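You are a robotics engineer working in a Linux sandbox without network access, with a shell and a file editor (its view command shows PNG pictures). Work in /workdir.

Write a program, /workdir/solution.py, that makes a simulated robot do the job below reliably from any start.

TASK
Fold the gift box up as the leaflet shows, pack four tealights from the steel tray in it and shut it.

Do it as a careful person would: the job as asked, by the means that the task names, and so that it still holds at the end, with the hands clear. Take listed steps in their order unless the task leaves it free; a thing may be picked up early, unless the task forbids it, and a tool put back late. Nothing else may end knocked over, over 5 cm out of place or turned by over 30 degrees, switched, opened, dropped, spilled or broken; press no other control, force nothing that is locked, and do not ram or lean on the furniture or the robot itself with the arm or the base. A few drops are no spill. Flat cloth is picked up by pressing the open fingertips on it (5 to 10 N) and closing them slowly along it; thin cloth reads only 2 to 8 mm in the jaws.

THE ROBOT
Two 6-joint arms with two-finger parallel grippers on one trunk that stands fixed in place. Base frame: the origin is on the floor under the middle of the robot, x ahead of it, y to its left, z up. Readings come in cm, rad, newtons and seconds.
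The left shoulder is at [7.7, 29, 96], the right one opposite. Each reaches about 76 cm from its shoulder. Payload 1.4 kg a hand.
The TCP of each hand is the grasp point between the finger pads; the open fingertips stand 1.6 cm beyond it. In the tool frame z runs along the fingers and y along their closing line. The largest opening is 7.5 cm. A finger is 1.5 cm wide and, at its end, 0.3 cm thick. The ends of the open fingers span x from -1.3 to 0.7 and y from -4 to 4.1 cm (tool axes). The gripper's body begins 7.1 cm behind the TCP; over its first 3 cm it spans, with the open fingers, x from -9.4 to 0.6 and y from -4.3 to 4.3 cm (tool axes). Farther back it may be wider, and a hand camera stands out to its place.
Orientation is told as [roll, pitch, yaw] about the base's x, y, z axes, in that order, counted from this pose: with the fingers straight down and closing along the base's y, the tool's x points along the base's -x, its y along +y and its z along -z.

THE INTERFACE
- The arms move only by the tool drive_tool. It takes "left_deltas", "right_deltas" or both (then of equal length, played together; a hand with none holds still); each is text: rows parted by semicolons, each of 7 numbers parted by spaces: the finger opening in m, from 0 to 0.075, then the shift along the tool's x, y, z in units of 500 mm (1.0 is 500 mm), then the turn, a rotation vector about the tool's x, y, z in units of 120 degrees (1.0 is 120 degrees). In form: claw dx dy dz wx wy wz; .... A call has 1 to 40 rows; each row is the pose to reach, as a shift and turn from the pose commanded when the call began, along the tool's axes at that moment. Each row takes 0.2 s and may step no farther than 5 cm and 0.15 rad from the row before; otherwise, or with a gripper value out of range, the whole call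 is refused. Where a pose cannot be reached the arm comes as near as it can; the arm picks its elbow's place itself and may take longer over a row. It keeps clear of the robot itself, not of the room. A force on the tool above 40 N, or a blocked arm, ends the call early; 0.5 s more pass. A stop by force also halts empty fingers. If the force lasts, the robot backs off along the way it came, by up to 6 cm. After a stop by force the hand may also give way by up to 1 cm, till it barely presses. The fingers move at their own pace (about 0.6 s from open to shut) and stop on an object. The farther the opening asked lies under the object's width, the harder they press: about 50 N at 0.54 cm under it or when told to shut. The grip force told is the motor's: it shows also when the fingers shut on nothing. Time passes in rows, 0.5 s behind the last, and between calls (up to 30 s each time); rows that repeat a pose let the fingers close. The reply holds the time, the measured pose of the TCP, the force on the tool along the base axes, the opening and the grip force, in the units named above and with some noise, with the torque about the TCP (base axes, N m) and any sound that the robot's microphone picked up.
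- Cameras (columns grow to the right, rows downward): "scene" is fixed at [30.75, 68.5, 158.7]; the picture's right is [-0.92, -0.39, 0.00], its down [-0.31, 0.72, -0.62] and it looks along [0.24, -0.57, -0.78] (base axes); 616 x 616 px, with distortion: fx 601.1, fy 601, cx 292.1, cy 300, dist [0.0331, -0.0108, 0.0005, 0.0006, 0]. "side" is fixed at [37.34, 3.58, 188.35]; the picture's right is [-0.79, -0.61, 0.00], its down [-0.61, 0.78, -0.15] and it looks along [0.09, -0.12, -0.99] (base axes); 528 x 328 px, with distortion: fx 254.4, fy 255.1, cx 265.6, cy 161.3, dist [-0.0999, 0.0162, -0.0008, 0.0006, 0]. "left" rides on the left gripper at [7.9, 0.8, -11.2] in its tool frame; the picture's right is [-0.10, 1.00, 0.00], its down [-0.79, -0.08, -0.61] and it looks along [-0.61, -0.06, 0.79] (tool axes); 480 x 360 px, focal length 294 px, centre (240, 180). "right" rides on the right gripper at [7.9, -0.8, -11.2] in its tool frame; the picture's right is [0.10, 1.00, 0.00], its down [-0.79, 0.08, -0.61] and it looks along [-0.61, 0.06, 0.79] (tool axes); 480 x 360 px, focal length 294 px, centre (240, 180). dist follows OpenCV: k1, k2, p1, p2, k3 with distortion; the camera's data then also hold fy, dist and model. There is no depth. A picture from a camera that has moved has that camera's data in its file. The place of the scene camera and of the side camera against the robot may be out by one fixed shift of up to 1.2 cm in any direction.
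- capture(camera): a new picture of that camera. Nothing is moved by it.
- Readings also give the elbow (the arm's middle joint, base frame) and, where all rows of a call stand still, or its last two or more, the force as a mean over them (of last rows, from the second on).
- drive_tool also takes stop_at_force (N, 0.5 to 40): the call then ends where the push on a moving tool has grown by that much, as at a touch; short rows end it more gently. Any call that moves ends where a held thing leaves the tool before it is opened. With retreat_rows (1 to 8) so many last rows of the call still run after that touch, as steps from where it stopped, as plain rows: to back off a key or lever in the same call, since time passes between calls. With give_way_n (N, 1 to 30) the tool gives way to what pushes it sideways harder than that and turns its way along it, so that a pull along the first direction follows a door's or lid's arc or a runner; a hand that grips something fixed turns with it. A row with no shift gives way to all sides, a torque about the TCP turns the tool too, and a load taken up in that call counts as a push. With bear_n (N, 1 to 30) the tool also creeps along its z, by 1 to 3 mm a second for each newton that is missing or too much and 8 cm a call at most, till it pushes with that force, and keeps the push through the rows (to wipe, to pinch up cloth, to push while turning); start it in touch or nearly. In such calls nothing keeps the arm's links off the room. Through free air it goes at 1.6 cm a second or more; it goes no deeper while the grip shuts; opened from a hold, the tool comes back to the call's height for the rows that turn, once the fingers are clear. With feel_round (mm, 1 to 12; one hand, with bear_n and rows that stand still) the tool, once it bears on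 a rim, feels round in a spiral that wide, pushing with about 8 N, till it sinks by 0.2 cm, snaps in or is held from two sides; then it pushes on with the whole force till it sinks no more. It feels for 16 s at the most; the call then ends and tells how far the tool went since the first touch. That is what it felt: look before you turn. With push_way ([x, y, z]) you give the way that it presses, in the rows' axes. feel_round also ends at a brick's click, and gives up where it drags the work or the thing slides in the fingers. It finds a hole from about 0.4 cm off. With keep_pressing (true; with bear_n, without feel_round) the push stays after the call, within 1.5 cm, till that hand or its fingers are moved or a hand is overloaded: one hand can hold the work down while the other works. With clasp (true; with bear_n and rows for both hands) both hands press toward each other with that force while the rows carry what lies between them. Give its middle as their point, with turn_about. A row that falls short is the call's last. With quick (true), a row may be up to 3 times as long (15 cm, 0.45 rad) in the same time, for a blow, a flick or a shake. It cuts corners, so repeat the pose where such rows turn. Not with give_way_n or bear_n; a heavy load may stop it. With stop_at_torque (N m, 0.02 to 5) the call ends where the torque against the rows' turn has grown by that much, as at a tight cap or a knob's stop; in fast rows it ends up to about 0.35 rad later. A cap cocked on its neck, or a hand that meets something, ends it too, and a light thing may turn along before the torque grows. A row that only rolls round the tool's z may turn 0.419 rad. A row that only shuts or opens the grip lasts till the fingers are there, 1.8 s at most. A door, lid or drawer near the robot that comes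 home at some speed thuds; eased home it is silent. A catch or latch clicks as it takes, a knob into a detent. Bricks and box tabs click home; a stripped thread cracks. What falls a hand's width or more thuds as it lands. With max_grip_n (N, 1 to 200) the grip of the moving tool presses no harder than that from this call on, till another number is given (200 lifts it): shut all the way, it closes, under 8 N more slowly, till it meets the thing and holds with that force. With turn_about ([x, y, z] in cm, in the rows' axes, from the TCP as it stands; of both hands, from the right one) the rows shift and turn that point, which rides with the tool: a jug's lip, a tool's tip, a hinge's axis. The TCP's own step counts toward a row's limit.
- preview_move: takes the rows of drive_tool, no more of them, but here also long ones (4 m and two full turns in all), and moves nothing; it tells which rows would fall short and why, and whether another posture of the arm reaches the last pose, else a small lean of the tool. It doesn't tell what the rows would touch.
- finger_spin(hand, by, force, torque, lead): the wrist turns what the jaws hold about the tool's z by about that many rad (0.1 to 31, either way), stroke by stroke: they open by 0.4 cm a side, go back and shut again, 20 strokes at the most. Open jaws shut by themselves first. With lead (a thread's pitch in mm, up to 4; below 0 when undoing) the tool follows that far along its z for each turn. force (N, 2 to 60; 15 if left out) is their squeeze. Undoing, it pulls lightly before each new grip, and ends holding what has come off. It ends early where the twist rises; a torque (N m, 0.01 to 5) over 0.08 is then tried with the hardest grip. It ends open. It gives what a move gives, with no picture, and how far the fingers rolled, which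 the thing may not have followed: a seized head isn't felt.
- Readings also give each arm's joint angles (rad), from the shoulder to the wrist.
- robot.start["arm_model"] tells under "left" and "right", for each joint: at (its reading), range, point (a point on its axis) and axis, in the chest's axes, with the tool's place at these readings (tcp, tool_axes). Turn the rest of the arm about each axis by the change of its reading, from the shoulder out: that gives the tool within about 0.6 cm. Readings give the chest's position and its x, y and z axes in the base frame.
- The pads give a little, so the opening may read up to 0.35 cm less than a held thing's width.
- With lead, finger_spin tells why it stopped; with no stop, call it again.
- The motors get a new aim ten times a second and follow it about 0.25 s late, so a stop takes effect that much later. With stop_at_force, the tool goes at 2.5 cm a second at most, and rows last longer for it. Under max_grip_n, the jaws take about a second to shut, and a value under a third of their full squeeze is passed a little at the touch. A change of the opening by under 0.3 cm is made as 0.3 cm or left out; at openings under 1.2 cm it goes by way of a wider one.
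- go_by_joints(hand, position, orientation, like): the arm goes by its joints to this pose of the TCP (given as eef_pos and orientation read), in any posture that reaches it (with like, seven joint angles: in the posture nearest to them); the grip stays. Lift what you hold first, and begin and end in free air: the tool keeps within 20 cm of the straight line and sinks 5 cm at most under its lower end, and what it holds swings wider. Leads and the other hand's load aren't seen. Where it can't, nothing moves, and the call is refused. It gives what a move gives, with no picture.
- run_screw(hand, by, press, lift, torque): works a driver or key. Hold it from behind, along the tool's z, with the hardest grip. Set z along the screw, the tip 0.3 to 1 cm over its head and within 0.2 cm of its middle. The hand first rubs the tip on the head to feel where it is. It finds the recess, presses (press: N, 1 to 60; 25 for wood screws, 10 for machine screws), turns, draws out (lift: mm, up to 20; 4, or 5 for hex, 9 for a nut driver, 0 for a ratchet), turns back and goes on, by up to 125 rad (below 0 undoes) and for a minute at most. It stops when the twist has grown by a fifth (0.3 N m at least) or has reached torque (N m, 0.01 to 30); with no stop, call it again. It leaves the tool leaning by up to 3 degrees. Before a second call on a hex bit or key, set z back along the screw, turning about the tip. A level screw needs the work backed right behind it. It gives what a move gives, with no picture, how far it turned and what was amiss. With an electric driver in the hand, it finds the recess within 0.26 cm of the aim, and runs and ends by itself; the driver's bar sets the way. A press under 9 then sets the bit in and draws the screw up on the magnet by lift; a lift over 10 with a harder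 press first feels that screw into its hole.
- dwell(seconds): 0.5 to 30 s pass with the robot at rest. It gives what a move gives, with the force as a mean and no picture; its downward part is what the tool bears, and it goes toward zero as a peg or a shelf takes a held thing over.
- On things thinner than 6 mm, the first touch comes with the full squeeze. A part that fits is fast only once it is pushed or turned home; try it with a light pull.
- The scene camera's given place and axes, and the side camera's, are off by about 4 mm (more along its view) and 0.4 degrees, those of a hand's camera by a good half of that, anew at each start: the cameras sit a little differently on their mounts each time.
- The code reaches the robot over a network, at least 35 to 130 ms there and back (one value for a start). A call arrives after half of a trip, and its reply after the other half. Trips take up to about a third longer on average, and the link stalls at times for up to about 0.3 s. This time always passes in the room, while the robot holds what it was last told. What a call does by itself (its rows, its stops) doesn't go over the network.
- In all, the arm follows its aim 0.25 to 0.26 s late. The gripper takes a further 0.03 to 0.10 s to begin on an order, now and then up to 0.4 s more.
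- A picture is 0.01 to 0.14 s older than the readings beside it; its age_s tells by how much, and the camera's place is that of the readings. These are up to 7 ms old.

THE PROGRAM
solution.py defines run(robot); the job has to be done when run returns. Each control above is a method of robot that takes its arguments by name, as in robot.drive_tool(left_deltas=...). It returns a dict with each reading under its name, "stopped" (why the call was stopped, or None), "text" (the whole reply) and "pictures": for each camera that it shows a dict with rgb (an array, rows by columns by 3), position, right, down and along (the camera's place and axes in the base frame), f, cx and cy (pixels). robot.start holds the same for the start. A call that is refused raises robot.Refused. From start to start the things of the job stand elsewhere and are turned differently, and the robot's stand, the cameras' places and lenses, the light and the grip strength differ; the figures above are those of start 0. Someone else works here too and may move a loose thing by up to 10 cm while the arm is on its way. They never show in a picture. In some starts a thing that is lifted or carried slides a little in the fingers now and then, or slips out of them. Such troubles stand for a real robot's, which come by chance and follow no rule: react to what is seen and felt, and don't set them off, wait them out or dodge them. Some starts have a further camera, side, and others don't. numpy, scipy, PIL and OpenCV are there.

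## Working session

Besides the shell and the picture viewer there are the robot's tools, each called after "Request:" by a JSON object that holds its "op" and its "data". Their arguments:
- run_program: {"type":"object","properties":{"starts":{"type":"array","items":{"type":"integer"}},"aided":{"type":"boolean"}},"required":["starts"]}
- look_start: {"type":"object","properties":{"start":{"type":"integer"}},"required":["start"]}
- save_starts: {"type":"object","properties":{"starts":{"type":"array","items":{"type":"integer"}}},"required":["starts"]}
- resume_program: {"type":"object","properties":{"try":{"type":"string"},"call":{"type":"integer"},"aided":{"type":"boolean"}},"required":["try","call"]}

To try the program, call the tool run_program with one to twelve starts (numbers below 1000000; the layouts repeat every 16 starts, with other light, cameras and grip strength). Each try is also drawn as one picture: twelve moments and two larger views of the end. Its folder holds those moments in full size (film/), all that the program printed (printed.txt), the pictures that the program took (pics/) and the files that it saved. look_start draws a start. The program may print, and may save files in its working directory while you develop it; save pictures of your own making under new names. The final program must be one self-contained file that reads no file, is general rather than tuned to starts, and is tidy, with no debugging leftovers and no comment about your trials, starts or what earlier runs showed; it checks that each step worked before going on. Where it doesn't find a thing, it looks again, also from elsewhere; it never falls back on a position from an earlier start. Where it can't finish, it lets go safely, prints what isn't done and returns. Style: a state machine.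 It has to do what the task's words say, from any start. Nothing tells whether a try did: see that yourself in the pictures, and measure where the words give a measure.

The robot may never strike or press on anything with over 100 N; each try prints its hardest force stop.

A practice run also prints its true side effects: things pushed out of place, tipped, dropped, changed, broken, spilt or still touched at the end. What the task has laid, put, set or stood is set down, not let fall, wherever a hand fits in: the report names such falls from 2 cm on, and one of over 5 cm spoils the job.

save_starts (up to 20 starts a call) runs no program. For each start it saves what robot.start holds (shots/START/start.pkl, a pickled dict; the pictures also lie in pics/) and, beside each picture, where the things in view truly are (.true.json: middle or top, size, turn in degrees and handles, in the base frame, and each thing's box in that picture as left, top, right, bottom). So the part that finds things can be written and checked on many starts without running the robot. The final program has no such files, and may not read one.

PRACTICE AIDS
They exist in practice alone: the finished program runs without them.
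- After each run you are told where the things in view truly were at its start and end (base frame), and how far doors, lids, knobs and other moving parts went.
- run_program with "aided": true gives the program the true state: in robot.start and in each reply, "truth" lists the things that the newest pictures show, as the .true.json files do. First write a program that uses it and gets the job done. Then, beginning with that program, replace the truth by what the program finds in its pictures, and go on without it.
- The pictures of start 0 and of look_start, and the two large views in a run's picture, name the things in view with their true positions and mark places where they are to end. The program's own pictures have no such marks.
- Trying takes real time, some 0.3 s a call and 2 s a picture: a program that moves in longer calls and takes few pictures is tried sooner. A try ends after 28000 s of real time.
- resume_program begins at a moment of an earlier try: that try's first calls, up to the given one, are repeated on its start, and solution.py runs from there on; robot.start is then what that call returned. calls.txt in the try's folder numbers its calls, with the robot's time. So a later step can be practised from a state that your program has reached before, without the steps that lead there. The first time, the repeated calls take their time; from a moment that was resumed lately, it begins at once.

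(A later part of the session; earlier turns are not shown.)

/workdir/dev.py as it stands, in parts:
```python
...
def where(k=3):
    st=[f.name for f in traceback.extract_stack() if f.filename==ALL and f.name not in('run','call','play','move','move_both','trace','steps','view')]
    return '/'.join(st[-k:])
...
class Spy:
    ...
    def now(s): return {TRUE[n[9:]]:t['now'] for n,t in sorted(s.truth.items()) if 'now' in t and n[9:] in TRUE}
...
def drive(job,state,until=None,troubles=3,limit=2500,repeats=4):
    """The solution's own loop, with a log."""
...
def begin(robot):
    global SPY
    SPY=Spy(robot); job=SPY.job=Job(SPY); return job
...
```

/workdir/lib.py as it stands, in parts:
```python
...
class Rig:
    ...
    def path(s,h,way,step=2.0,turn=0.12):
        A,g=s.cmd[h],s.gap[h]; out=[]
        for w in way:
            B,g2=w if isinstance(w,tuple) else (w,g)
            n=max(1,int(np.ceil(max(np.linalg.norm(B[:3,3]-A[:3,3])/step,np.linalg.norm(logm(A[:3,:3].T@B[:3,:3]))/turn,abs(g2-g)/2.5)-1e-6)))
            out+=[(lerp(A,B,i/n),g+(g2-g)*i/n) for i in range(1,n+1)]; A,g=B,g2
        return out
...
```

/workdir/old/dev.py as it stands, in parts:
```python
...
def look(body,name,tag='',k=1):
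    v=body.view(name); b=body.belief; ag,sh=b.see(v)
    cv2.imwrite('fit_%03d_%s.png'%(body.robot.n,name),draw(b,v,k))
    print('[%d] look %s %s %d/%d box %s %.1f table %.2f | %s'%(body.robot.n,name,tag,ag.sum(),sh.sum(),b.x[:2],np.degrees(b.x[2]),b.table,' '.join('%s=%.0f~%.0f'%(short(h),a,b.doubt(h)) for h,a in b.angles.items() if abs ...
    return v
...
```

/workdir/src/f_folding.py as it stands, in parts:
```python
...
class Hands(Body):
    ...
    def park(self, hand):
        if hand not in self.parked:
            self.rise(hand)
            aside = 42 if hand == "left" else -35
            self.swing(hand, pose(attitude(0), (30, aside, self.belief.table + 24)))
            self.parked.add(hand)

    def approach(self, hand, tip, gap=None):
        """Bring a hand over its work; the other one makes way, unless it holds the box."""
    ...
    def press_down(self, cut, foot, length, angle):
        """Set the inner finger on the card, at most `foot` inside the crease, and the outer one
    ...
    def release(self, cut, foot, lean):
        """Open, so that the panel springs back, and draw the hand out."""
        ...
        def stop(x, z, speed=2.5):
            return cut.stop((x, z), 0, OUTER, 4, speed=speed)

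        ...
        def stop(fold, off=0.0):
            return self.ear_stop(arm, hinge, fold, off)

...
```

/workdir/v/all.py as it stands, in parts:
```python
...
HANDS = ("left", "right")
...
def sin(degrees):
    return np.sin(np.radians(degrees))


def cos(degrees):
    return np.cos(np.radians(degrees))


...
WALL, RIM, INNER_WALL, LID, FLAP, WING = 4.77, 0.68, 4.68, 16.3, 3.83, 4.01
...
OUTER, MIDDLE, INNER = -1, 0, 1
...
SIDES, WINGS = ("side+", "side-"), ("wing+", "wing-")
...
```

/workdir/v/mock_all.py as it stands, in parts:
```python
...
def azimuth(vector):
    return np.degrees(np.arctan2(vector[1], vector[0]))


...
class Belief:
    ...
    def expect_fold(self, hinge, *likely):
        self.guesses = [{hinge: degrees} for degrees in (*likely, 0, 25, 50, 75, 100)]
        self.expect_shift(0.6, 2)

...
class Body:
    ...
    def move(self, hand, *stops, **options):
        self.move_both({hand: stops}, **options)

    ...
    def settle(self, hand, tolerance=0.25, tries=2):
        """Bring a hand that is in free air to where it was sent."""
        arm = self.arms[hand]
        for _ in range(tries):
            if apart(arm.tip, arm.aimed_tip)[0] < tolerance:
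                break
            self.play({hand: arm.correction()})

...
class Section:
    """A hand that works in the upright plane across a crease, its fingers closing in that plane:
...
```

```bash
cd /workdir && sed -n '/^\[2[89]\]/,/^\[50\]/p' runs/067_start12/trace.txt | cut -c1-170; echo; sed -n '/^\[2[89]\]/,/^\[42\]/p' runs/067_start2/trace.txt | cut -c1-170; cat src/d_belief.py
```

```text
[28] 29 park/swing go_by r 33.0,64.5,24.0 err 7.3,-4.0,-0.3 g0.0 N41 |  | 49.8 35.0 -169
[29] 30 approach/swing go_by l 9.6,-0.5,14.9 err -8.8,10.6,-9.1 g7.5 N0 |  | 49.8 35.0 -169
[31] 32  l 9.5,0.1,8.5 err 0.3,0.1,0.0 g7.5 N0 |  | 49.8 35.0 -169
[33] 34 pinch/press_down l 10.5,-0.0,1.3 err 0.6,-0.0,-0.1 g7.5 N0 |  | 49.8 35.0 -169
[34] 34 press_down/settle l 9.4,0.0,1.4 err -0.6,0.0,0.0 g7.5 N0 |  | 49.8 35.0 -169
[35] 35 press_down/settle l 9.8,0.0,1.4 err -0.2,0.0,0.0 g7.5 N0 |  | 49.8 35.0 -169
[36] 37 pinch/press_down l 10.7,-0.2,-0.5 err 0.7,-0.2,-0.4 g7.5 N0 |  | 49.8 35.0 -169
[37] 39 pinch l 10.2,-0.3,-0.6 err 0.3,-0.3,-0.0 g5.5 N6 |  | 49.7 35.0 -169
[38] 41 pinch l 9.3,-0.2,-0.3 err -0.3,-0.2,-0.4 g3.5 N0 |  | 49.7 35.0 -169
[40] 44 pinch/release l 9.7,-0.1,8.6 err 0.5,-0.1,0.1 g7.2 N0 |  | 49.8 35.0 -169
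[42] 46 pinch/press_down l 10.6,-0.1,1.4 err 0.6,-0.1,-0.0 g7.2 N0 |  | 49.8 35.0 -169
[43] 47 press_down/settle l 9.5,-0.1,1.4 err -0.4,-0.1,0.0 g7.2 N0 |  | 49.8 35.0 -169
[44] 48 press_down/settle l 9.8,-0.0,1.4 err -0.2,-0.0,0.0 g7.2 N0 |  | 49.8 35.0 -169
[45] 49 pinch/press_down l 10.6,-0.2,-0.4 err 0.7,-0.2,-0.3 g7.2 N0 |  | 49.8 35.0 -169
[46] 52 pinch l 9.8,-0.2,-0.5 err -0.2,-0.2,0.0 g5.2 N5 |  | 49.8 35.0 -169
[47] 54 pinch l 9.0,-0.1,-0.3 err -0.5,-0.1,-0.5 g3.0 N0 |  | 49.8 35.0 -169
[49] 58 pinch/release l 9.7,-0.0,8.7 err 0.5,-0.0,0.2 g7.2 N0 |  | 49.9 35.0 -169
[51] 59 pinch/press_down l 10.5,0.0,1.3 err 0.5,0.0,-0.0 g7.2 N0 |  | 49.9 35.0 -169
[52] 60 press_down/settle l 9.7,-0.0,1.4 err -0.3,-0.0,0.0 g7.2 N0 |  | 49.9 35.0 -169
[53] 61 press_down/settle l 9.9,-0.0,1.4 err -0.0,-0.0,0.0 g7.2 N0 |  | 49.9 35.0 -169
[54] 63 pinch/press_down l 10.7,-0.2,-0.4 err 0.7,-0.2,-0.3 g7.2 N0 |  | 49.9 35.0 -169
[55] 65 pinch l 10.2,-0.2,-0.5 err 0.2,-0.2,-0.0 g5.9 N6 |  | 49.8 35.0 -169
[56] 67 pinch l 9.4,-0.2,-0.3 err -0.6,-0.2,-0.5 g3.9 N0 |  | 49.7 35.1 -169
[58] 70 pinch/release l 9.1,-0.0,8.6 err -0.1,-0.0,0.1 g7.5 N0 |  | 49.8 35.1 -169
[60] 72 pinch/press_down l 10.6,0.1,1.3 err 0.6,0.1,-0.1 g7.5 N0 |  | 49.8 35.1 -169
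[61] 73 press_down/settle l 9.7,0.1,1.4 err -0.3,0.1,0.0 g7.5 N0 |  | 49.8 35.1 -169
[62] 74 press_down/settle l 9.8,0.1,1.4 err -0.1,0.1,0.1 g7.5 N0 |  | 49.8 35.1 -169
[63] 76 pinch/press_down l 10.7,-0.2,-0.4 err 0.8,-0.2,-0.3 g7.5 N0 |  | 49.8 35.1 -169
[64] 78 pinch l 10.2,-0.0,-0.5 err 0.2,-0.0,-0.0 g6.2 N14 |  | 49.7 35.1 -169
[65] 80 pinch l 9.5,-0.0,-0.3 err -0.5,-0.0,-0.4 g4.3 N0 |  | 49.6 35.1 -169
[67] 83 pinch/release l 9.4,0.1,8.5 err 0.2,0.1,0.0 g7.5 N0 |  | 49.7 35.1 -169
[69] 84 pinch/press_down l 10.6,0.0,1.3 err 0.7,0.0,-0.1 g7.5 N0 |  | 49.7 35.1 -169
[70] 85 press_down/settle l 9.6,0.0,1.4 err -0.4,0.0,0.0 g7.5 N0 |  | 49.7 35.1 -169
[71] 86 press_down/settle l 9.8,0.1,1.4 err -0.1,0.1,0.0 g7.5 N0 |  | 49.7 35.1 -169
[72] 88 pinch/press_down l 10.7,-0.1,-0.4 err 0.8,-0.1,-0.3 g7.5 N0 |  | 49.7 35.1 -169
[73] 90 pinch l 9.9,-0.1,-0.4 err -0.0,-0.1,0.0 g6.2 N15 |  | 49.7 35.1 -169
[74] 92 pinch l 9.2,-0.0,-0.2 err -0.9,-0.0,-0.4 g4.4 N0 |  | 49.6 35.1 -169
[76] 96 pinch/release l 9.6,0.1,8.6 err 0.5,0.1,0.1 g7.5 N0 |  | 49.7 35.1 -169
[78] 97 pinch/press_down l 10.5,0.0,1.3 err 0.6,0.0,-0.1 g7.5 N0 |  | 49.7 35.1 -169
[79] 98 press_down/settle l 9.7,0.0,1.4 err -0.3,0.0,0.0 g7.5 N0 |  | 49.7 35.1 -169
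[80] 99 press_down/settle l 9.9,0.1,1.4 err -0.1,0.1,0.0 g7.5 N0 |  | 49.7 35.1 -169
[81] 101 pinch/press_down l 10.5,-0.1,-0.4 err 0.6,-0.1,-0.3 g7.5 N0 |  | 49.7 35.1 -169
[82] 103 pinch l 10.0,-0.1,-0.5 err 0.2,-0.1,-0.0 g5.6 N6 |  | 49.6 35.1 -169
[83] 105 pinch l 9.2,-0.1,-0.2 err -0.3,-0.1,-0.5 g3.5 N0 |  | 49.6 35.2 -169
[85] 108 pinch/release l 9.7,-0.0,8.7 err 0.6,-0.0,0.2 g7.2 N0 |  | 49.7 35.2 -169
[87] 110 pinch/press_down l 10.5,0.0,1.3 err 0.6,0.0,-0.1 g7.2 N0 |  | 49.7 35.2 -169
[88] 111 press_down/settle l 9.5,0.0,1.4 err -0.4,0.0,0.0 g7.2 N0 |  | 49.7 35.2 -169
[89] 111 press_down/settle l 9.8,0.0,1.4 err -0.2,0.0,0.0 g7.2 N0 |  | 49.7 35.2 -169
[90] 113 pinch/press_down l 10.8,-0.1,-0.4 err 0.8,-0.1,-0.3 g7.2 N0 |  | 49.7 35.2 -169
[91] 116 pinch l 10.1,-0.1,-0.4 err 0.1,-0.1,0.0 g6.1 N11 |  | 49.6 35.2 -169
[92] 118 pinch l 9.3,-0.0,-0.2 err -0.9,-0.0,-0.4 g4.2 N0 |  | 49.6 35.2 -169
[94] 121 pinch/release l 9.6,0.1,8.6 err 0.5,0.1,0.1 g7.3 N0 |  | 49.7 35.2 -169
[96] 122 pinch/press_down l 10.6,0.1,1.3 err 0.6,0.1,-0.0 g7.3 N0 |  | 49.7 35.2 -169
[97] 123 press_down/settle l 9.9,0.1,1.3 err -0.1,0.1,-0.0 g7.3 N0 |  | 49.7 35.2 -169
[98] 125 pinch/press_down l 10.6,-0.1,-0.4 err 0.6,-0.1,-0.3 g7.3 N0 |  | 49.7 35.2 -169
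[99] 127 pinch l 10.3,-0.1,-0.5 err 0.4,-0.1,-0.0 g6.2 N20 | s+=1 | 49.6 35.2 -169
[100] 129 pinch l 9.8,-0.1,-0.2 err -0.2,-0.1,-0.4 g4.2 N0 | s+=0 | 49.7 35.3 -169
[102] 132 pinch/release l 9.6,0.1,8.6 err 0.5,0.1,0.1 g7.3 N0 |  | 49.7 35.3 -169

[28] 27 approach/swing go_by l 7.9,0.3,14.1 err 8.3,-23.2,-9.9 g7.5 N0 |  | 32.5 18.7 6
[30] 28  l 8.8,0.0,8.6 err -0.3,0.0,0.1 g7.5 N0 |  | 32.5 18.7 6
[32] 30 pinch/press_down l 9.6,0.1,1.4 err -0.4,0.1,-0.0 g7.5 N0 |  | 32.5 18.7 6
[33] 31 press_down/settle l 10.2,-0.2,1.5 err 0.2,-0.2,0.1 g7.5 N0 |  | 32.5 18.7 6
[34] 32 press_down/settle l 9.7,0.1,1.2 err -0.2,0.1,-0.1 g7.5 N0 |  | 32.5 18.7 6
[35] 34 pinch/press_down l 10.0,-0.2,0.1 err 0.1,-0.2,0.3 g7.5 N0 |  | 32.5 18.7 6
[36] 36 pinch l 9.5,-0.3,0.1 err -0.1,-0.3,-0.1 g6.5 N10 |  | 32.5 18.7 6
[37] 38 pinch l 9.3,-0.4,0.8 err -0.1,-0.4,-0.0 g6.4 N12 | s+=17 | 32.5 18.7 6
[39] 40 pinch/release l 10.0,-0.3,8.6 err 0.8,-0.3,0.1 g7.3 N0 | s+=1 | 32.5 18.7 6
[41] 42 pinch/press_down l 9.7,-0.0,1.4 err -0.2,-0.0,0.0 g7.3 N0 |  | 32.5 18.7 6
[42] 44 pinch/press_down l 9.9,-0.2,-0.1 err -0.0,-0.2,0.1 g7.3 N0 |  | 32.5 18.7 6


# ---------------------------------------------------------------- belief

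WORKSPACE = (45, 10, 74)  # the middle of the search, at the usual height of a table


class Belief:
    """An iterated Kalman filter over the box's place, its creases, the table's height,
    and the errors of the joint readings and of the cameras' mounts."""

    PLACE, TABLE, ANGLES, JITTER = slice(0, 3), 3, slice(4, 18), slice(18, 24)
    OFFSETS = {"left": slice(24, 30), "right": slice(30, 36)}
    MOUNTS = {"left": slice(36, 42), "right": slice(42, 48),
              "scene": slice(48, 54), "side": slice(54, 60)}
    JITTER_SPREAD = [0.1] * 3 + [0.004] * 3

    def __init__(self, chains):
        self.chains = chains
        self.guesses = [{}]  # sets of angles that the last deed may have left, the likeliest first
        self.x = np.zeros(60)
        self.x[:4] = WORKSPACE[0], WORKSPACE[1], 0, WORKSPACE[2]
        spread = np.zeros(60)
        spread[self.PLACE], spread[self.TABLE] = [2, 2, 0.05], 2.0
        spread[self.ANGLES], spread[self.JITTER] = 0.002, self.JITTER_SPREAD
        for hand in HANDS:
            spread[self.OFFSETS[hand]] = np.radians([1.0, 2.0, 2.5, 3.5, 2.0, 2.5])
            spread[self.MOUNTS[hand]] = [0.2, 0.2, 0.3] + [0.005] * 3
        for name in ("scene", "side"):
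            spread[self.MOUNTS[name]] = [0.8, 0.8, 1.0] + [0.007] * 3
        self.cov = np.diag(spread ** 2)

    # -- what is believed

    @property
    def table(self):
        return self.x[self.TABLE]

    @property
    def box(self):
        return pose(rotation([0, 0, self.x[2]]), [self.x[0], self.x[1], self.table])

    @property
    def angles(self):
        return dict(zip(HINGES, np.degrees(self.x[self.ANGLES])))

    def poses(self):
        return panel_poses(self.box, self.angles)

    def doubt(self, hinge):
        i = self.ANGLES.start + HINGES.index(hinge)
        return np.degrees(np.sqrt(self.cov[i, i]))

    def offsets(self, hand):
        return self.x[self.OFFSETS[hand]]

    def camera(self, view):
        """The camera's pose, and how each unknown would move it."""
        twists = np.zeros((len(self.x), 6))
        mount, jitter = self.x[self.MOUNTS[view.name]], self.x[self.JITTER]
        camera = view.told @ pose(rotation(mount[3:]), mount[:3])
        if view.name in HANDS:
            chain, q = self.chains[view.name], view.joints[view.name]
            tip, points, axes = chain.forward(q + self.offsets(view.name))
            camera = tip @ pose(rotation(jitter[3:]), jitter[:3]) @ inverse(chain.tip(q)) @ camera
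            twists[self.OFFSETS[view.name]] = np.c_[np.cross(points, axes), axes]
            twists[self.JITTER] = twists_at(tip[:3, :3], tip[:3, 3])
        twists[self.MOUNTS[view.name]] = twists_at(camera[:3, :3], camera[:3, 3])
        return camera, twists

    # -- what is expected after a deed

    def reset(self, index, value, spread):
        self.x[index] = value
        self.cov[index, :] = self.cov[:, index] = 0
        index = np.arange(len(self.x))[index]
        self.cov[index, index] = np.square(spread)

    def expect_angle(self, hinge, degrees, spread):
        self.reset(self.ANGLES.start + HINGES.index(hinge), np.radians(degrees), np.radians(spread))

    def expect_fold(self, hinge, *likely):
        self.guesses = [{hinge: degrees} for degrees in (*likely, 0, 25, 50, 75, 100)]
        self.expect_shift(0.6, 2)

    def loosen(self, degrees, *hinges):
        for hinge in hinges:
            i = self.ANGLES.start + HINGES.index(hinge)
            self.cov[i, i] += np.radians(degrees) ** 2

    def expect_shift(self, spread, degrees):
        self.cov[:3, :3] += np.diag([spread, spread, np.radians(degrees)]) ** 2

    def expect_box(self, box, spread, degrees):
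        self.x[self.PLACE] = box[0, 3], box[1, 3], np.arctan2(box[1, 0], box[0, 0])
        self.expect_shift(spread, degrees)

    # -- what is measured

    def measure(self, jacobian, residual, noise):
        jacobian = np.atleast_2d(jacobian)
        total = jacobian @ self.cov @ jacobian.T + noise ** 2 * np.eye(len(jacobian))
        gain = np.linalg.solve(total, jacobian @ self.cov).T
        self.x += gain @ np.atleast_1d(residual)
        self.cov -= gain @ jacobian @ self.cov
        self.cov = (self.cov + self.cov.T) / 2

    def see_fingertips(self, view):
        """The hand's own fingertips show how its camera sits."""
        half = view.gaps[view.name] / 2
        for y in ([0.0] if half < 0.05 else [-half - 0.17, half + 0.17] if half > 2 else []):
            tip = self.chains[view.name].tip(view.joints[view.name])
            corner = apply(tip, [0.62, y, -0.1])
            mount = self.x[self.MOUNTS[view.name]]

            def pixel(m):
                return view.project(view.told @ pose(rotation(m[3:]), m[:3]), corner)

            found = view.find_fingertip(pixel(mount))
            if found is not None:
                jacobian = np.zeros((2, len(self.x)))
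                jacobian[:, self.MOUNTS[view.name]] = np.transpose(
                    [(pixel(mount + 1e-3 * e) - pixel(mount)) / 1e-3 for e in np.eye(6)])
                self.measure(jacobian, found - pixel(mount), 1.5)

    def hidden(self, view, camera, points):
        """Which points lie behind an arm that does not carry the camera."""
        hidden = np.zeros(points.shape[:-1], bool)
        sight = points - camera[:3, 3]
        for hand in HANDS:
            if hand == view.name:
                continue
            centres, radii = arm_spheres(self.chains[hand], view.joints[hand] + self.offsets(hand))
            centres = centres - camera[:3, 3]
            for centre, radius in zip(centres, radii):
                share = np.clip((sight @ centre) / (sight ** 2).sum(-1), 0, 1)
                hidden |= ((sight * share[..., None] - centre) ** 2).sum(-1) < radius ** 2
        return hidden

    def edge_rows(self, view):
        """The edges that should show, with how each unknown would move them in the picture."""
        camera, camera_twists = self.camera(view)
        poses = self.poses()
        edges = view.card_edges(camera, poses)
        clear = ~self.hidden(view, camera, edges[0])
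        points, pixels, normals, index, kinds, scales = (a[clear] for a in edges)
        slope = np.stack([((view.project(camera, points + 0.01 * e) - pixels) * normals).sum(1)
                          for e in np.eye(3)], 1) / 0.01
        lever = np.c_[slope, np.cross(points, slope)]
        jacobian = -lever @ camera_twists.T
        jacobian[:, :4] = lever @ twists_at(np.eye(3), self.box[:3, 3])[[0, 1, 5, 2]].T
        axes = np.array([poses[h][:3, :3] @ PANELS[h].axis for h in HINGES])
        pivots = np.array([apply(poses[h], PANELS[h].pivot) for h in HINGES])
        jacobian[:, self.ANGLES] = lever @ np.c_[np.cross(pivots, axes), axes].T * MOVES_WITH[index]
        noise = np.hypot(1.0, 0.15 * scales) * np.choose(kinds, (1, 1.5, 1, 1.5))
        return (pixels, normals, kinds, scales), index, jacobian, noise

    def fit(self, view):
        """Fit the card's edges in a picture. Returns, per panel, the edge points that agree
        with the fit and those that a right fit would find."""
        self.reset(self.JITTER, 0, self.JITTER_SPREAD)
        prior, information, cov = self.x.copy(), np.linalg.inv(self.cov), self.cov
        for widest in (45, 32, 22, 15, 10, 7, 5, 4):
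            edges, index, jacobian, noise = self.edge_rows(view)
            if len(index) < 6:
                self.x = prior
                return np.zeros((2, len(NAMES)))
            doubt = np.sqrt(((jacobian @ self.cov) * jacobian).sum(1))
            reach = int(np.clip(3 * np.percentile(doubt, 90), 4, widest))
            offsets, found = view.find_edges(*edges, reach)
            found &= np.abs(offsets) < 3 * doubt + 3
            width = np.minimum(3 * doubt + 3, reach)
            step = np.zeros(len(prior))
            for share in (1, 0.6, 0.4, 0.3):
                miss = offsets - jacobian @ step
                weight = (found / (1 + (miss / (share * width)) ** 2) ** 2
                          / np.maximum(noise, width / 3) ** 2)
                cov = np.linalg.inv(information + jacobian.T @ (jacobian * weight[:, None]))
                step = cov @ (jacobian.T @ (weight * offsets) - information @ (self.x - prior))
            self.x += step
        self.cov = (cov + cov.T) / 2
        agree = found & (np.abs(offsets - jacobian @ step) < 0.6 * noise + 0.6)
        return (np.bincount(index, agree, len(NAMES)),
                np.bincount(index, np.choose(edges[2], (0.85, 0.35, 0.85, 0.5)), len(NAMES)))

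    def search(self, views, reach, turn):
        """Where the box's silhouette fits the pictures best, within that reach and turn."""
        box, poses, pairs = self.box, self.poses(), []
        grid = level_grid(box[:2, 3], 40 + reach, self.table)
        for view in views:
            camera = self.camera(view)[0]
            tones, shown = view.chart(camera, grid)
            shown[shown] = ~self.hidden(view, camera, grid[shown])
            pale = tones[..., 2] > view.card[2] - 0.4
            chart = np.where(view.is_card(tones), 1.0, -1.0 * pale) * shown
            rays = [apply(poses[name], panel.corners) - camera[:3, 3] for name, panel in PANELS.items()]
            inside = stencil([camera[:2, 3] - box[:2, 3] + ray[:, :2] * (self.table - camera[2, 3])
                              / np.minimum(ray[:, 2:], -1) for ray in rays], 40)
            around = cv2.dilate(inside, np.ones((13, 13), np.uint8)) - inside
            pairs.append((chart, inside - 2 * around))
        offset, turned, _ = best_match(pairs, np.arange(-turn, turn + 1, 4))
        return pose(rz(turned) @ box[:3, :3], box[:3, 3] + [*offset, 0])

    def see(self, view):
        """Take in a picture, fitting it from one guess after the other until one convinces.
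        Returns whether the box was recognised; if not, the picture changes nothing."""
        if view.name in HANDS:
            self.see_fingertips(view)
        prior, fits = (self.x, self.cov), []
        for moved, guess in product((False, True), self.guesses):
            self.x, self.cov = prior[0].copy(), prior[1].copy()
            for hinge, degrees in guess.items():
                self.expect_angle(hinge, degrees, 8)
            if moved:
                self.expect_box(self.search([view], 14, 28), 1.0, 3)
            agree, due = self.fit(view)
            doubtful = MOVES_WITH[:, [HINGES.index(hinge) for hinge in guess]].any(1)
            share = agree.sum() / max(due.sum(), 25)
            fits.append((agree.sum() - 0.6 * due.sum() - 8 * moved, share, self.x, self.cov))
            if share > 0.85 and agree[doubtful].sum() >= 0.8 * due[doubtful].sum():
                break
        _, share, self.x, self.cov = max(fits, key=lambda fit: fit[0])
        if share < 0.6:
            self.x, self.cov = prior
        elif all(self.doubt(hinge) < 6 for hinge in list(self.guesses[0])[:1]):
            self.guesses = [{}]
        return share >= 0.6


# Spheres that cover the hand: x, y, z from the fingertips, and a radius.
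HAND_SPHERES = np.array([
    (-0.5, 0, -1, 1.3), (-1.5, 0, -3.5, 2.5), (-2, 0, -7, 3.5), (-6.5, 0, -7, 3.5),
    (-2, 3, -9, 3), (-2, -3, -9, 3), (-7, 3, -9, 3), (-7, -3, -9, 3),
    (-4.4, 0, -13, 3.5), (-4.4, 0, -17, 3.8), (2, 0, -12.8, 1.2), (5, 0, -12.8, 1.2),
    (7.9, 0, -12.8, 2.2)])


def arm_spheres(chain, q):
    tip, points, _ = chain.forward(q)
    links = [a + (b - a) * share for a, b in zip(points[1:4], points[2:5])
             for share in np.linspace(0, 1, 6)]
    return (np.vstack([apply(tip, HAND_SPHERES[:, :3]), links]),
            np.r_[HAND_SPHERES[:, 3], np.full(len(links), 4.5)])
```

```bash
cd /workdir && ls runs/067_start12/pics | head -40 | tr '\n' ' '; ls runs/067_start12/looks
```

```text
000_left.json 000_left.png 000_right.json 000_right.png 000_scene.json 000_scene.png 000_side.json 000_side.png 004_scene.json 004_scene.png 005_side.json 005_side.png 006_left.json 006_left.png 007_right.json 007_right.png 012_right.json 012_right.png 015_right.json 015_right.png 031_right.json 031_right.png 034_left.json 034_left.png 037_left.json 037_left.png 045_left.json 045_left.png 048_left.json 048_left.png 056_left.json 056_left.png 059_left.json 059_left.png 067_left.json 067_left.png 070_left.json 070_left.png 078_left.json 078_left.png 004.jpg
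004.pkl
005.jpg
005.pkl
006.jpg
006.pkl
007.jpg
007.pkl
030.jpg
030.pkl
032.jpg
032.pkl
041.jpg
041.pkl
050.jpg
050.pkl
059.jpg
059.pkl
068.jpg
068.pkl
077.jpg
077.pkl
086.jpg
086.pkl
095.jpg
095.pkl
tray011.pkl
tray014.pkl
tray027.pkl
```

```bash
cd /workdir && cat > solution.py <<'E'
import sys; sys.path.insert(0,'/workdir')
import dev
from dev import *
def run(robot):
    job=dev.begin(robot); job.park('right'); dev.drive(job,job.find_things,until='move_tray_aside'); spy=job.robot
    cut=min((Section(job.arms[h],hinge,al) for h in HANDS for hinge in SIDES for al in(-4,0,4)),key=lambda c:c.awkwardness+0.05*abs(c.along))
    hand=cut.arm.hand; arm=cut.arm; job.approach(hand,cut.stop((-1,14)).tip); job.look(hand); job.move(hand,cut.stop(job.HOVER,gap=7.5))
    def say(tag):
        (o,l),(i,_)=cut.where(OUTER),cut.where(INNER)
        print('R %-6s out %.2f %.2f in %.2f %.2f lean %.1f g%.2f N%.0f s%.1f'%(tag,*o,*i,l,arm.opening,arm.squeeze,spy.now()[cut.hinge]))
    def lift(foot,grip):
        inside=arm.opening-WALL; push=(0,-22)
        for fold in (0,2,5,10,16):
            edge=np.array([inside+WALL*cos(fold),WALL*sin(fold)]); t=azimuth(edge)-2; g=np.linalg.norm(edge)
            job.move(hand,cut.stop(foot,-t,INNER,g,push,0.6,g-2)); say('lift%d'%fold)
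        job.release(cut,foot,-t)
    for variant in ('old','drag','drag'):
        job.belief.expect_fold(cut.hinge,0); job.look(hand); print('R',variant)
        if variant=='old':
            foot=job.press_down(cut,7,WALL,0); say('down')
            span=foot[0]+WALL; push=(0,-22)
            job.move(hand,cut.stop(foot,2,INNER,7.5,push,1,share=0),*[cut.stop(foot,2,INNER,span,push,1,span-2,0)]*5,max_grip_n=12); say('catch')
        else:
            cut.trim=0; G=7.0
            job.move(hand,cut.stop((-WALL-1.3,1.5),9,OUTER,G,speed=2)); job.settle(hand)
            job.move(hand,cut.stop((-WALL-1.3,0),9,OUTER,G,(0,-5),0.8)); say('touch')
            z=cut.where(OUTER)[0][1]
            job.move(hand,cut.stop((-WALL+0.5,z),9,OUTER,G,(3,-5),0.8)); say('drag')
            p=cut.where(OUTER)[0]
            job.move(hand,cut.stop(p,2,OUTER,G,(1,-10),0.8,share=0.5),cut.stop(p,1,OUTER,G,(1,-20),1,share=0)); say('down')
            foot,lean=cut.where(INNER); cut.trim=lean-2
            job.move(hand,*[cut.stop(foot,2,INNER,G,(0,-22),1,G-2,0)]*5,max_grip_n=12); say('catch')
        lift(foot,12)
E
```

```text
(no output)
```

Request:
{"op": "run_program", "data": {"starts": [12,14], "aided": true}}

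```text
start 12: the program ran to its end; ended at 57 s after 48 calls; force stops 0; side effects: none; picture: runs/068_start12/film.png
truly, at the start (base frame, cm): gift box middle [49.8, 35.0, 74.1], turned -169.0 degrees; tealight middle [51.5, -17.9, 75.4], turned -92.0 degrees; gift box inside top [49.9, 34.8, 74.3], turned -169.0 degrees; tealight middle [58.7, -14.0, 75.4], turned -112.0 degrees; tealight middle [47.3, -10.0, 75.4], turned -132.0 degrees; tealight middle [54.5, -6.1, 75.4], turned -152.0 degrees; gift box right back ear middle [41.6, 22.2, 74.1], turned to 0.0 degrees (shut 90.0, open 0.0); gift box right lid wing middle [44.7, 11.6, 74.1], turned to 0.0 degrees (shut 90.0, open 0.0); gift box right side middle [39.5, 33.0, 74.1], turned to 0.0 degrees (shut 90.0, open 0.0); gift box back wall middle [52.0, 24.1, 74.1], turned to -0.0 degrees (shut 90.0, open 0.0); gift box lid middle [54.0, 13.8, 74.1], turned to 0.0 degrees (shut 90.0, open 0.0); gift box right front ear middle [37.3, 44.0, 74.1], turned to -0.0 degrees (shut 90.0, open 0.0); steel tray middle [53.0, -12.0, 74.6], turned 28.0 degrees; gift box lid flap middle [55.9, 3.9, 74.1], turned to 0.0 degrees (shut 90.0, open 0.0); gift box front wall middle [47.7, 45.9, 74.1], turned to -0.0 degrees (shut 90.0, open 0.0); gift box left back ear middle [62.3, 26.2, 74.1], turned to 0.0 degrees (shut 90.0, open 0.0)
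truly, at the end (base frame, cm): gift box middle [49.6, 35.1, 74.2], turned -169.0 degrees; tealight middle [51.5, -17.9, 75.4], turned -92.0 degrees; gift box inside top [49.6, 34.9, 74.3], turned -169.0 degrees; tealight middle [58.7, -14.0, 75.4], turned -112.0 degrees; tealight middle [47.3, -10.0, 75.4], turned -132.0 degrees; tealight middle [54.5, -6.1, 75.4], turned -152.0 degrees; gift box right side middle [39.2, 33.0, 74.3], turned to 4.6 degrees (shut 90.0, open 0.0); gift box right front ear middle [37.0, 44.0, 74.3], turned to 0.1 degrees (shut 90.0, open 0.0); gift box back wall middle [51.7, 24.2, 74.2], turned to 0.0 degrees (shut 90.0, open 0.0); gift box front wall middle [47.4, 45.9, 74.2], turned to 0.0 degrees (shut 90.0, open 0.0); gift box wall top middle [46.9, 48.6, 74.2], turned to -0.0 degrees (shut 90.0, open 0.0); gift box inner wall middle [46.3, 51.3, 74.2], turned to -0.0 degrees (shut 90.0, open 0.0); gift box left side middle [59.9, 37.1, 74.2], turned to 0.0 degrees (shut 90.0, open 0.0); gift box right lid wing middle [44.5, 11.7, 74.2], turned to 0.0 degrees (shut 90.0, open 0.0); gift box left back ear middle [62.1, 26.3, 74.2], turned to 0.0 degrees (shut 90.0, open 0.0); gift box left front ear middle [57.7, 48.2, 74.2], turned to 0.0 degrees (shut 90.0, open 0.0)
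truly, parts that move: gift box right back ear turns from 90 (shut) to 0 (open) degrees: 0 at the start, 0 to 0.1 on the way, 0.1 at the end; gift box right lid wing turns from 90 (shut) to 0 (open) degrees: 0 at the start, 0 to 0 on the way, 0 at the end; gift box right side turns from 90 (shut) to 0 (open) degrees: 0 at the start, 0 to 21.3 on the way, 4.6 at the end; gift box back wall turns from 90 (shut) to 0 (open) degrees: -0 at the start, -0 to -0 on the way, 0 at the end; gift box lid turns from 90 (shut) to 0 (open) degrees: 0 at the start, 0 to 0 on the way, -0 at the end; gift box right front ear turns from 90 (shut) to 0 (open) degrees: -0 at the start, -0 to 0.1 on the way, 0.1 at the end; gift box lid flap turns from 90 (shut) to 0 (open) degrees: 0 at the start, 0 to 0 on the way, 0 at the end; gift box front wall turns from 90 (shut) to 0 (open) degrees: -0 at the start, -0 to -0 on the way, 0 at the end

start 14: the program ran to its end; ended at 56 s after 46 calls; force stops 0; side effects: none; picture: runs/068_start14/film.png
truly, at the start (base frame, cm): gift box middle [46.1, 42.2, 74.1], turned 170.0 degrees; tealight middle [47.8, -9.2, 75.4], turned 147.0 degrees; gift box inside top [46.1, 42.1, 74.3], turned 170.0 degrees; tealight middle [36.0, -12.3, 75.4], turned -153.0 degrees; tealight middle [42.8, -16.8, 75.4], turned -173.0 degrees; tealight middle [40.9, -4.8, 75.4], turned 167.0 degrees; gift box right lid wing middle [33.0, 22.2, 74.1], turned to 0.0 degrees (shut 90.0, open 0.0); gift box right back ear middle [33.9, 33.1, 74.1], turned to 0.0 degrees (shut 90.0, open 0.0); gift box lid middle [42.5, 20.9, 74.1], turned to 0.0 degrees (shut 90.0, open 0.0); gift box back wall middle [44.3, 31.3, 74.1], turned to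 -0.0 degrees (shut 90.0, open 0.0); gift box lid flap middle [40.8, 11.0, 74.1], turned to 0.0 degrees (shut 90.0, open 0.0); gift box right side middle [35.7, 44.0, 74.1], turned to 0.0 degrees (shut 90.0, open 0.0); gift box left lid wing middle [51.9, 19.0, 74.1], turned to 0.0 degrees (shut 90.0, open 0.0); leaflet middle [43.0, -59.4, 125.3], turned -180.0 degrees; gift box left back ear middle [54.7, 29.6, 74.1], turned to 0.0 degrees (shut 90.0, open 0.0); steel tray middle [41.9, -10.8, 74.6], turned -33.0 degrees
truly, at the end (base frame, cm): gift box middle [45.4, 42.6, 74.2], turned 171.0 degrees; tealight middle [47.8, -9.2, 75.4], turned 147.0 degrees; gift box inside top [45.4, 42.4, 74.3], turned 171.0 degrees; tealight middle [36.0, -12.3, 75.4], turned -153.0 degrees; tealight middle [42.8, -16.8, 75.4], turned -173.0 degrees; tealight middle [40.9, -4.8, 75.4], turned 167.0 degrees; gift box right side middle [35.0, 44.3, 74.3], turned to 4.1 degrees (shut 90.0, open 0.0); gift box right back ear middle [33.3, 33.4, 74.3], turned to 0.0 degrees (shut 90.0, open 0.0); gift box right front ear middle [36.8, 55.4, 74.3], turned to 0.0 degrees (shut 90.0, open 0.0); gift box back wall middle [43.7, 31.6, 74.2], turned to 0.0 degrees (shut 90.0, open 0.0); gift box front wall middle [47.2, 53.5, 74.2], turned to 0.0 degrees (shut 90.0, open 0.0); gift box wall top middle [47.7, 56.2, 74.2], turned to -0.0 degrees (shut 90.0, open 0.0); gift box inner wall middle [48.1, 58.9, 74.2], turned to -0.0 degrees (shut 90.0, open 0.0); gift box left side middle [55.9, 40.9, 74.2], turned to 0.0 degrees (shut 90.0, open 0.0); gift box right lid wing middle [32.5, 22.5, 74.2], turned to 0.0 degrees (shut 90.0, open 0.0); gift box left back ear middle [54.1, 30.0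, 74.2], turned to 0.0 degrees (shut 90.0, open 0.0)
truly, parts that move: gift box right lid wing turns from 90 (shut) to 0 (open) degrees: 0 at the start, 0 to 0 on the way, 0 at the end; gift box right back ear turns from 90 (shut) to 0 (open) degrees: 0 at the start, 0 to 0 on the way, 0 at the end; gift box lid turns from 90 (shut) to 0 (open) degrees: 0 at the start, 0 to 0 on the way, -0 at the end; gift box back wall turns from 90 (shut) to 0 (open) degrees: -0 at the start, -0 to -0 on the way, 0 at the end; gift box lid flap turns from 90 (shut) to 0 (open) degrees: 0 at the start, 0 to 0 on the way, 0 at the end; gift box right side turns from 90 (shut) to 0 (open) degrees: 0 at the start, 0 to 19.4 on the way, 4.1 at the end; gift box left lid wing turns from 90 (shut) to 0 (open) degrees: 0 at the start, 0 to 0 on the way, 0 at the end; gift box left back ear turns from 90 (shut) to 0 (open) degrees: 0 at the start, 0 to 0 on the way, 0 at the end
```

```bash
cd /workdir && for s in 12 14; do echo S$s; grep -E '^R|Error|!!' runs/068_start$s/log.txt; done
```

```text
S12
R old
R down   out -6.26 -0.45 in 1.24 -0.36 lean 0.7 g7.50 N0 s0.0
R catch  out -4.66 -0.49 in 0.84 -0.48 lean 0.0 g5.50 N6 s-0.0
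R lift0  out -4.23 -0.51 in 0.39 -0.58 lean -0.9 g4.62 N0 s0.0
R lift2  out -3.44 -0.50 in 0.31 -0.59 lean -1.4 g3.75 N0 s0.0
R lift5  out -3.16 -0.36 in 0.25 -0.60 lean -4.0 g3.42 N0 s0.0
R lift10 out -3.12 -0.14 in 0.27 -0.62 lean -8.1 g3.42 N0 s0.0
R lift16 out -2.98 0.11 in 0.33 -0.67 lean -13.1 g3.40 N0 s0.0
R drag
R touch  out -7.09 -0.36 in -0.14 0.48 lean 6.9 g7.00 N0 s0.0
R drag   out -6.95 -0.43 in 0.09 -0.01 lean 3.4 g7.05 N2 s0.0
R down   out -7.08 -0.46 in -0.13 -0.41 lean 0.5 g6.95 N0 s0.0
R catch  out -5.54 -0.58 in -0.44 -0.44 lean 1.6 g5.10 N0 s0.0
R lift0  out -5.47 -0.55 in -0.57 -0.60 lean -0.6 g4.90 N15 s2.2
R lift2  out -5.42 -0.37 in -0.52 -0.58 lean -2.5 g4.90 N15 s4.3
R lift5  out -5.36 -0.13 in -0.50 -0.58 lean -5.3 g4.88 N14 s7.4
R lift10 out -5.21 0.18 in -0.43 -0.62 lean -9.5 g4.85 N13 s12.0
R lift16 out -5.03 0.61 in -0.36 -0.65 lean -15.1 g4.83 N12 s18.2
R drag
R touch  out -7.09 -0.38 in 0.11 0.53 lean 7.2 g7.25 N0 s2.7
R drag   out -6.88 -0.44 in 0.11 -0.01 lean 3.5 g7.00 N2 s2.7
R down   out -7.04 -0.49 in -0.12 -0.42 lean 0.6 g6.92 N0 s2.7
R catch  out -5.67 -0.68 in -0.57 -0.55 lean 1.5 g5.10 N1 s2.7
R lift0  out -5.59 -0.52 in -0.54 -0.58 lean -0.7 g5.05 N13 s4.8
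R lift2  out -5.57 -0.35 in -0.53 -0.56 lean -2.4 g5.05 N12 s6.8
R lift5  out -5.42 -0.10 in -0.41 -0.55 lean -5.1 g5.03 N12 s9.9
R lift10 out -5.42 0.21 in -0.50 -0.64 lean -9.8 g5.00 N11 s15.0
R lift16 out -5.13 0.62 in -0.33 -0.67 lean -15.1 g4.97 N9 s21.3
S14
R old
R down   out -5.93 -0.34 in 1.57 -0.20 lean 1.1 g7.50 N0 s0.0
R catch  out -5.14 -0.45 in 1.50 -0.36 lean 0.8 g6.64 N15 s0.4
R lift0  out -5.53 -0.47 in 1.11 -0.39 lean 0.7 g6.64 N15 s0.0
R lift2  out -5.31 -0.37 in 1.31 -0.49 lean -1.1 g6.62 N15 s2.6
R lift5  out -5.25 -0.13 in 1.36 -0.45 lean -2.8 g6.62 N14 s5.1
R lift10 out -5.11 0.25 in 1.46 -0.46 lean -6.2 g6.60 N12 s10.2
R lift16 out -3.65 0.46 in 1.08 -0.40 lean -10.3 g4.80 N0 s0.0
R drag
R touch  out -6.72 -0.21 in 0.10 0.69 lean 7.5 g6.88 N0 s0.0
R drag   out -6.37 -0.23 in 0.53 0.30 lean 4.4 g6.92 N3 s0.0
R down   out -6.71 -0.39 in 0.15 -0.30 lean 0.8 g6.86 N0 s0.0
R catch  out -5.44 -0.56 in -0.32 -0.35 lean 2.4 g5.12 N2 s0.0
R lift0  out -5.34 -0.43 in -0.26 -0.43 lean 0.0 g5.08 N14 s2.5
R lift2  out -5.34 -0.25 in -0.26 -0.42 lean -1.9 g5.08 N14 s4.6
R lift5  out -5.26 -0.07 in -0.19 -0.45 lean -4.3 g5.08 N13 s7.4
R lift10 out -5.10 0.33 in -0.12 -0.44 lean -8.9 g5.04 N12 s12.5
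R lift16 out -4.87 0.79 in -0.01 -0.45 lean -14.2 g5.02 N10 s18.6
R drag
R touch  out -6.72 -0.21 in 0.17 0.72 lean 7.7 g6.96 N0 s3.1
R drag   out -6.45 -0.24 in 0.55 0.31 lean 4.5 g7.02 N2 s3.1
R down   out -6.84 -0.42 in 0.12 -0.34 lean 0.6 g6.96 N0 s3.1
R catch  out -5.56 -0.58 in -0.36 -0.40 lean 1.9 g5.20 N1 s3.1
R lift0  out -5.34 -0.45 in -0.24 -0.42 lean 0.3 g5.10 N11 s4.9
R lift2  out -5.35 -0.30 in -0.27 -0.44 lean -1.7 g5.08 N11 s7.1
R lift5  out -5.30 -0.08 in -0.23 -0.46 lean -4.4 g5.08 N10 s8.2
R lift10 out -5.12 0.31 in -0.10 -0.46 lean -8.7 g5.08 N9 s13.3
R lift16 out -4.94 0.71 in -0.08 -0.52 lean -14.3 g5.02 N7 s19.4
```

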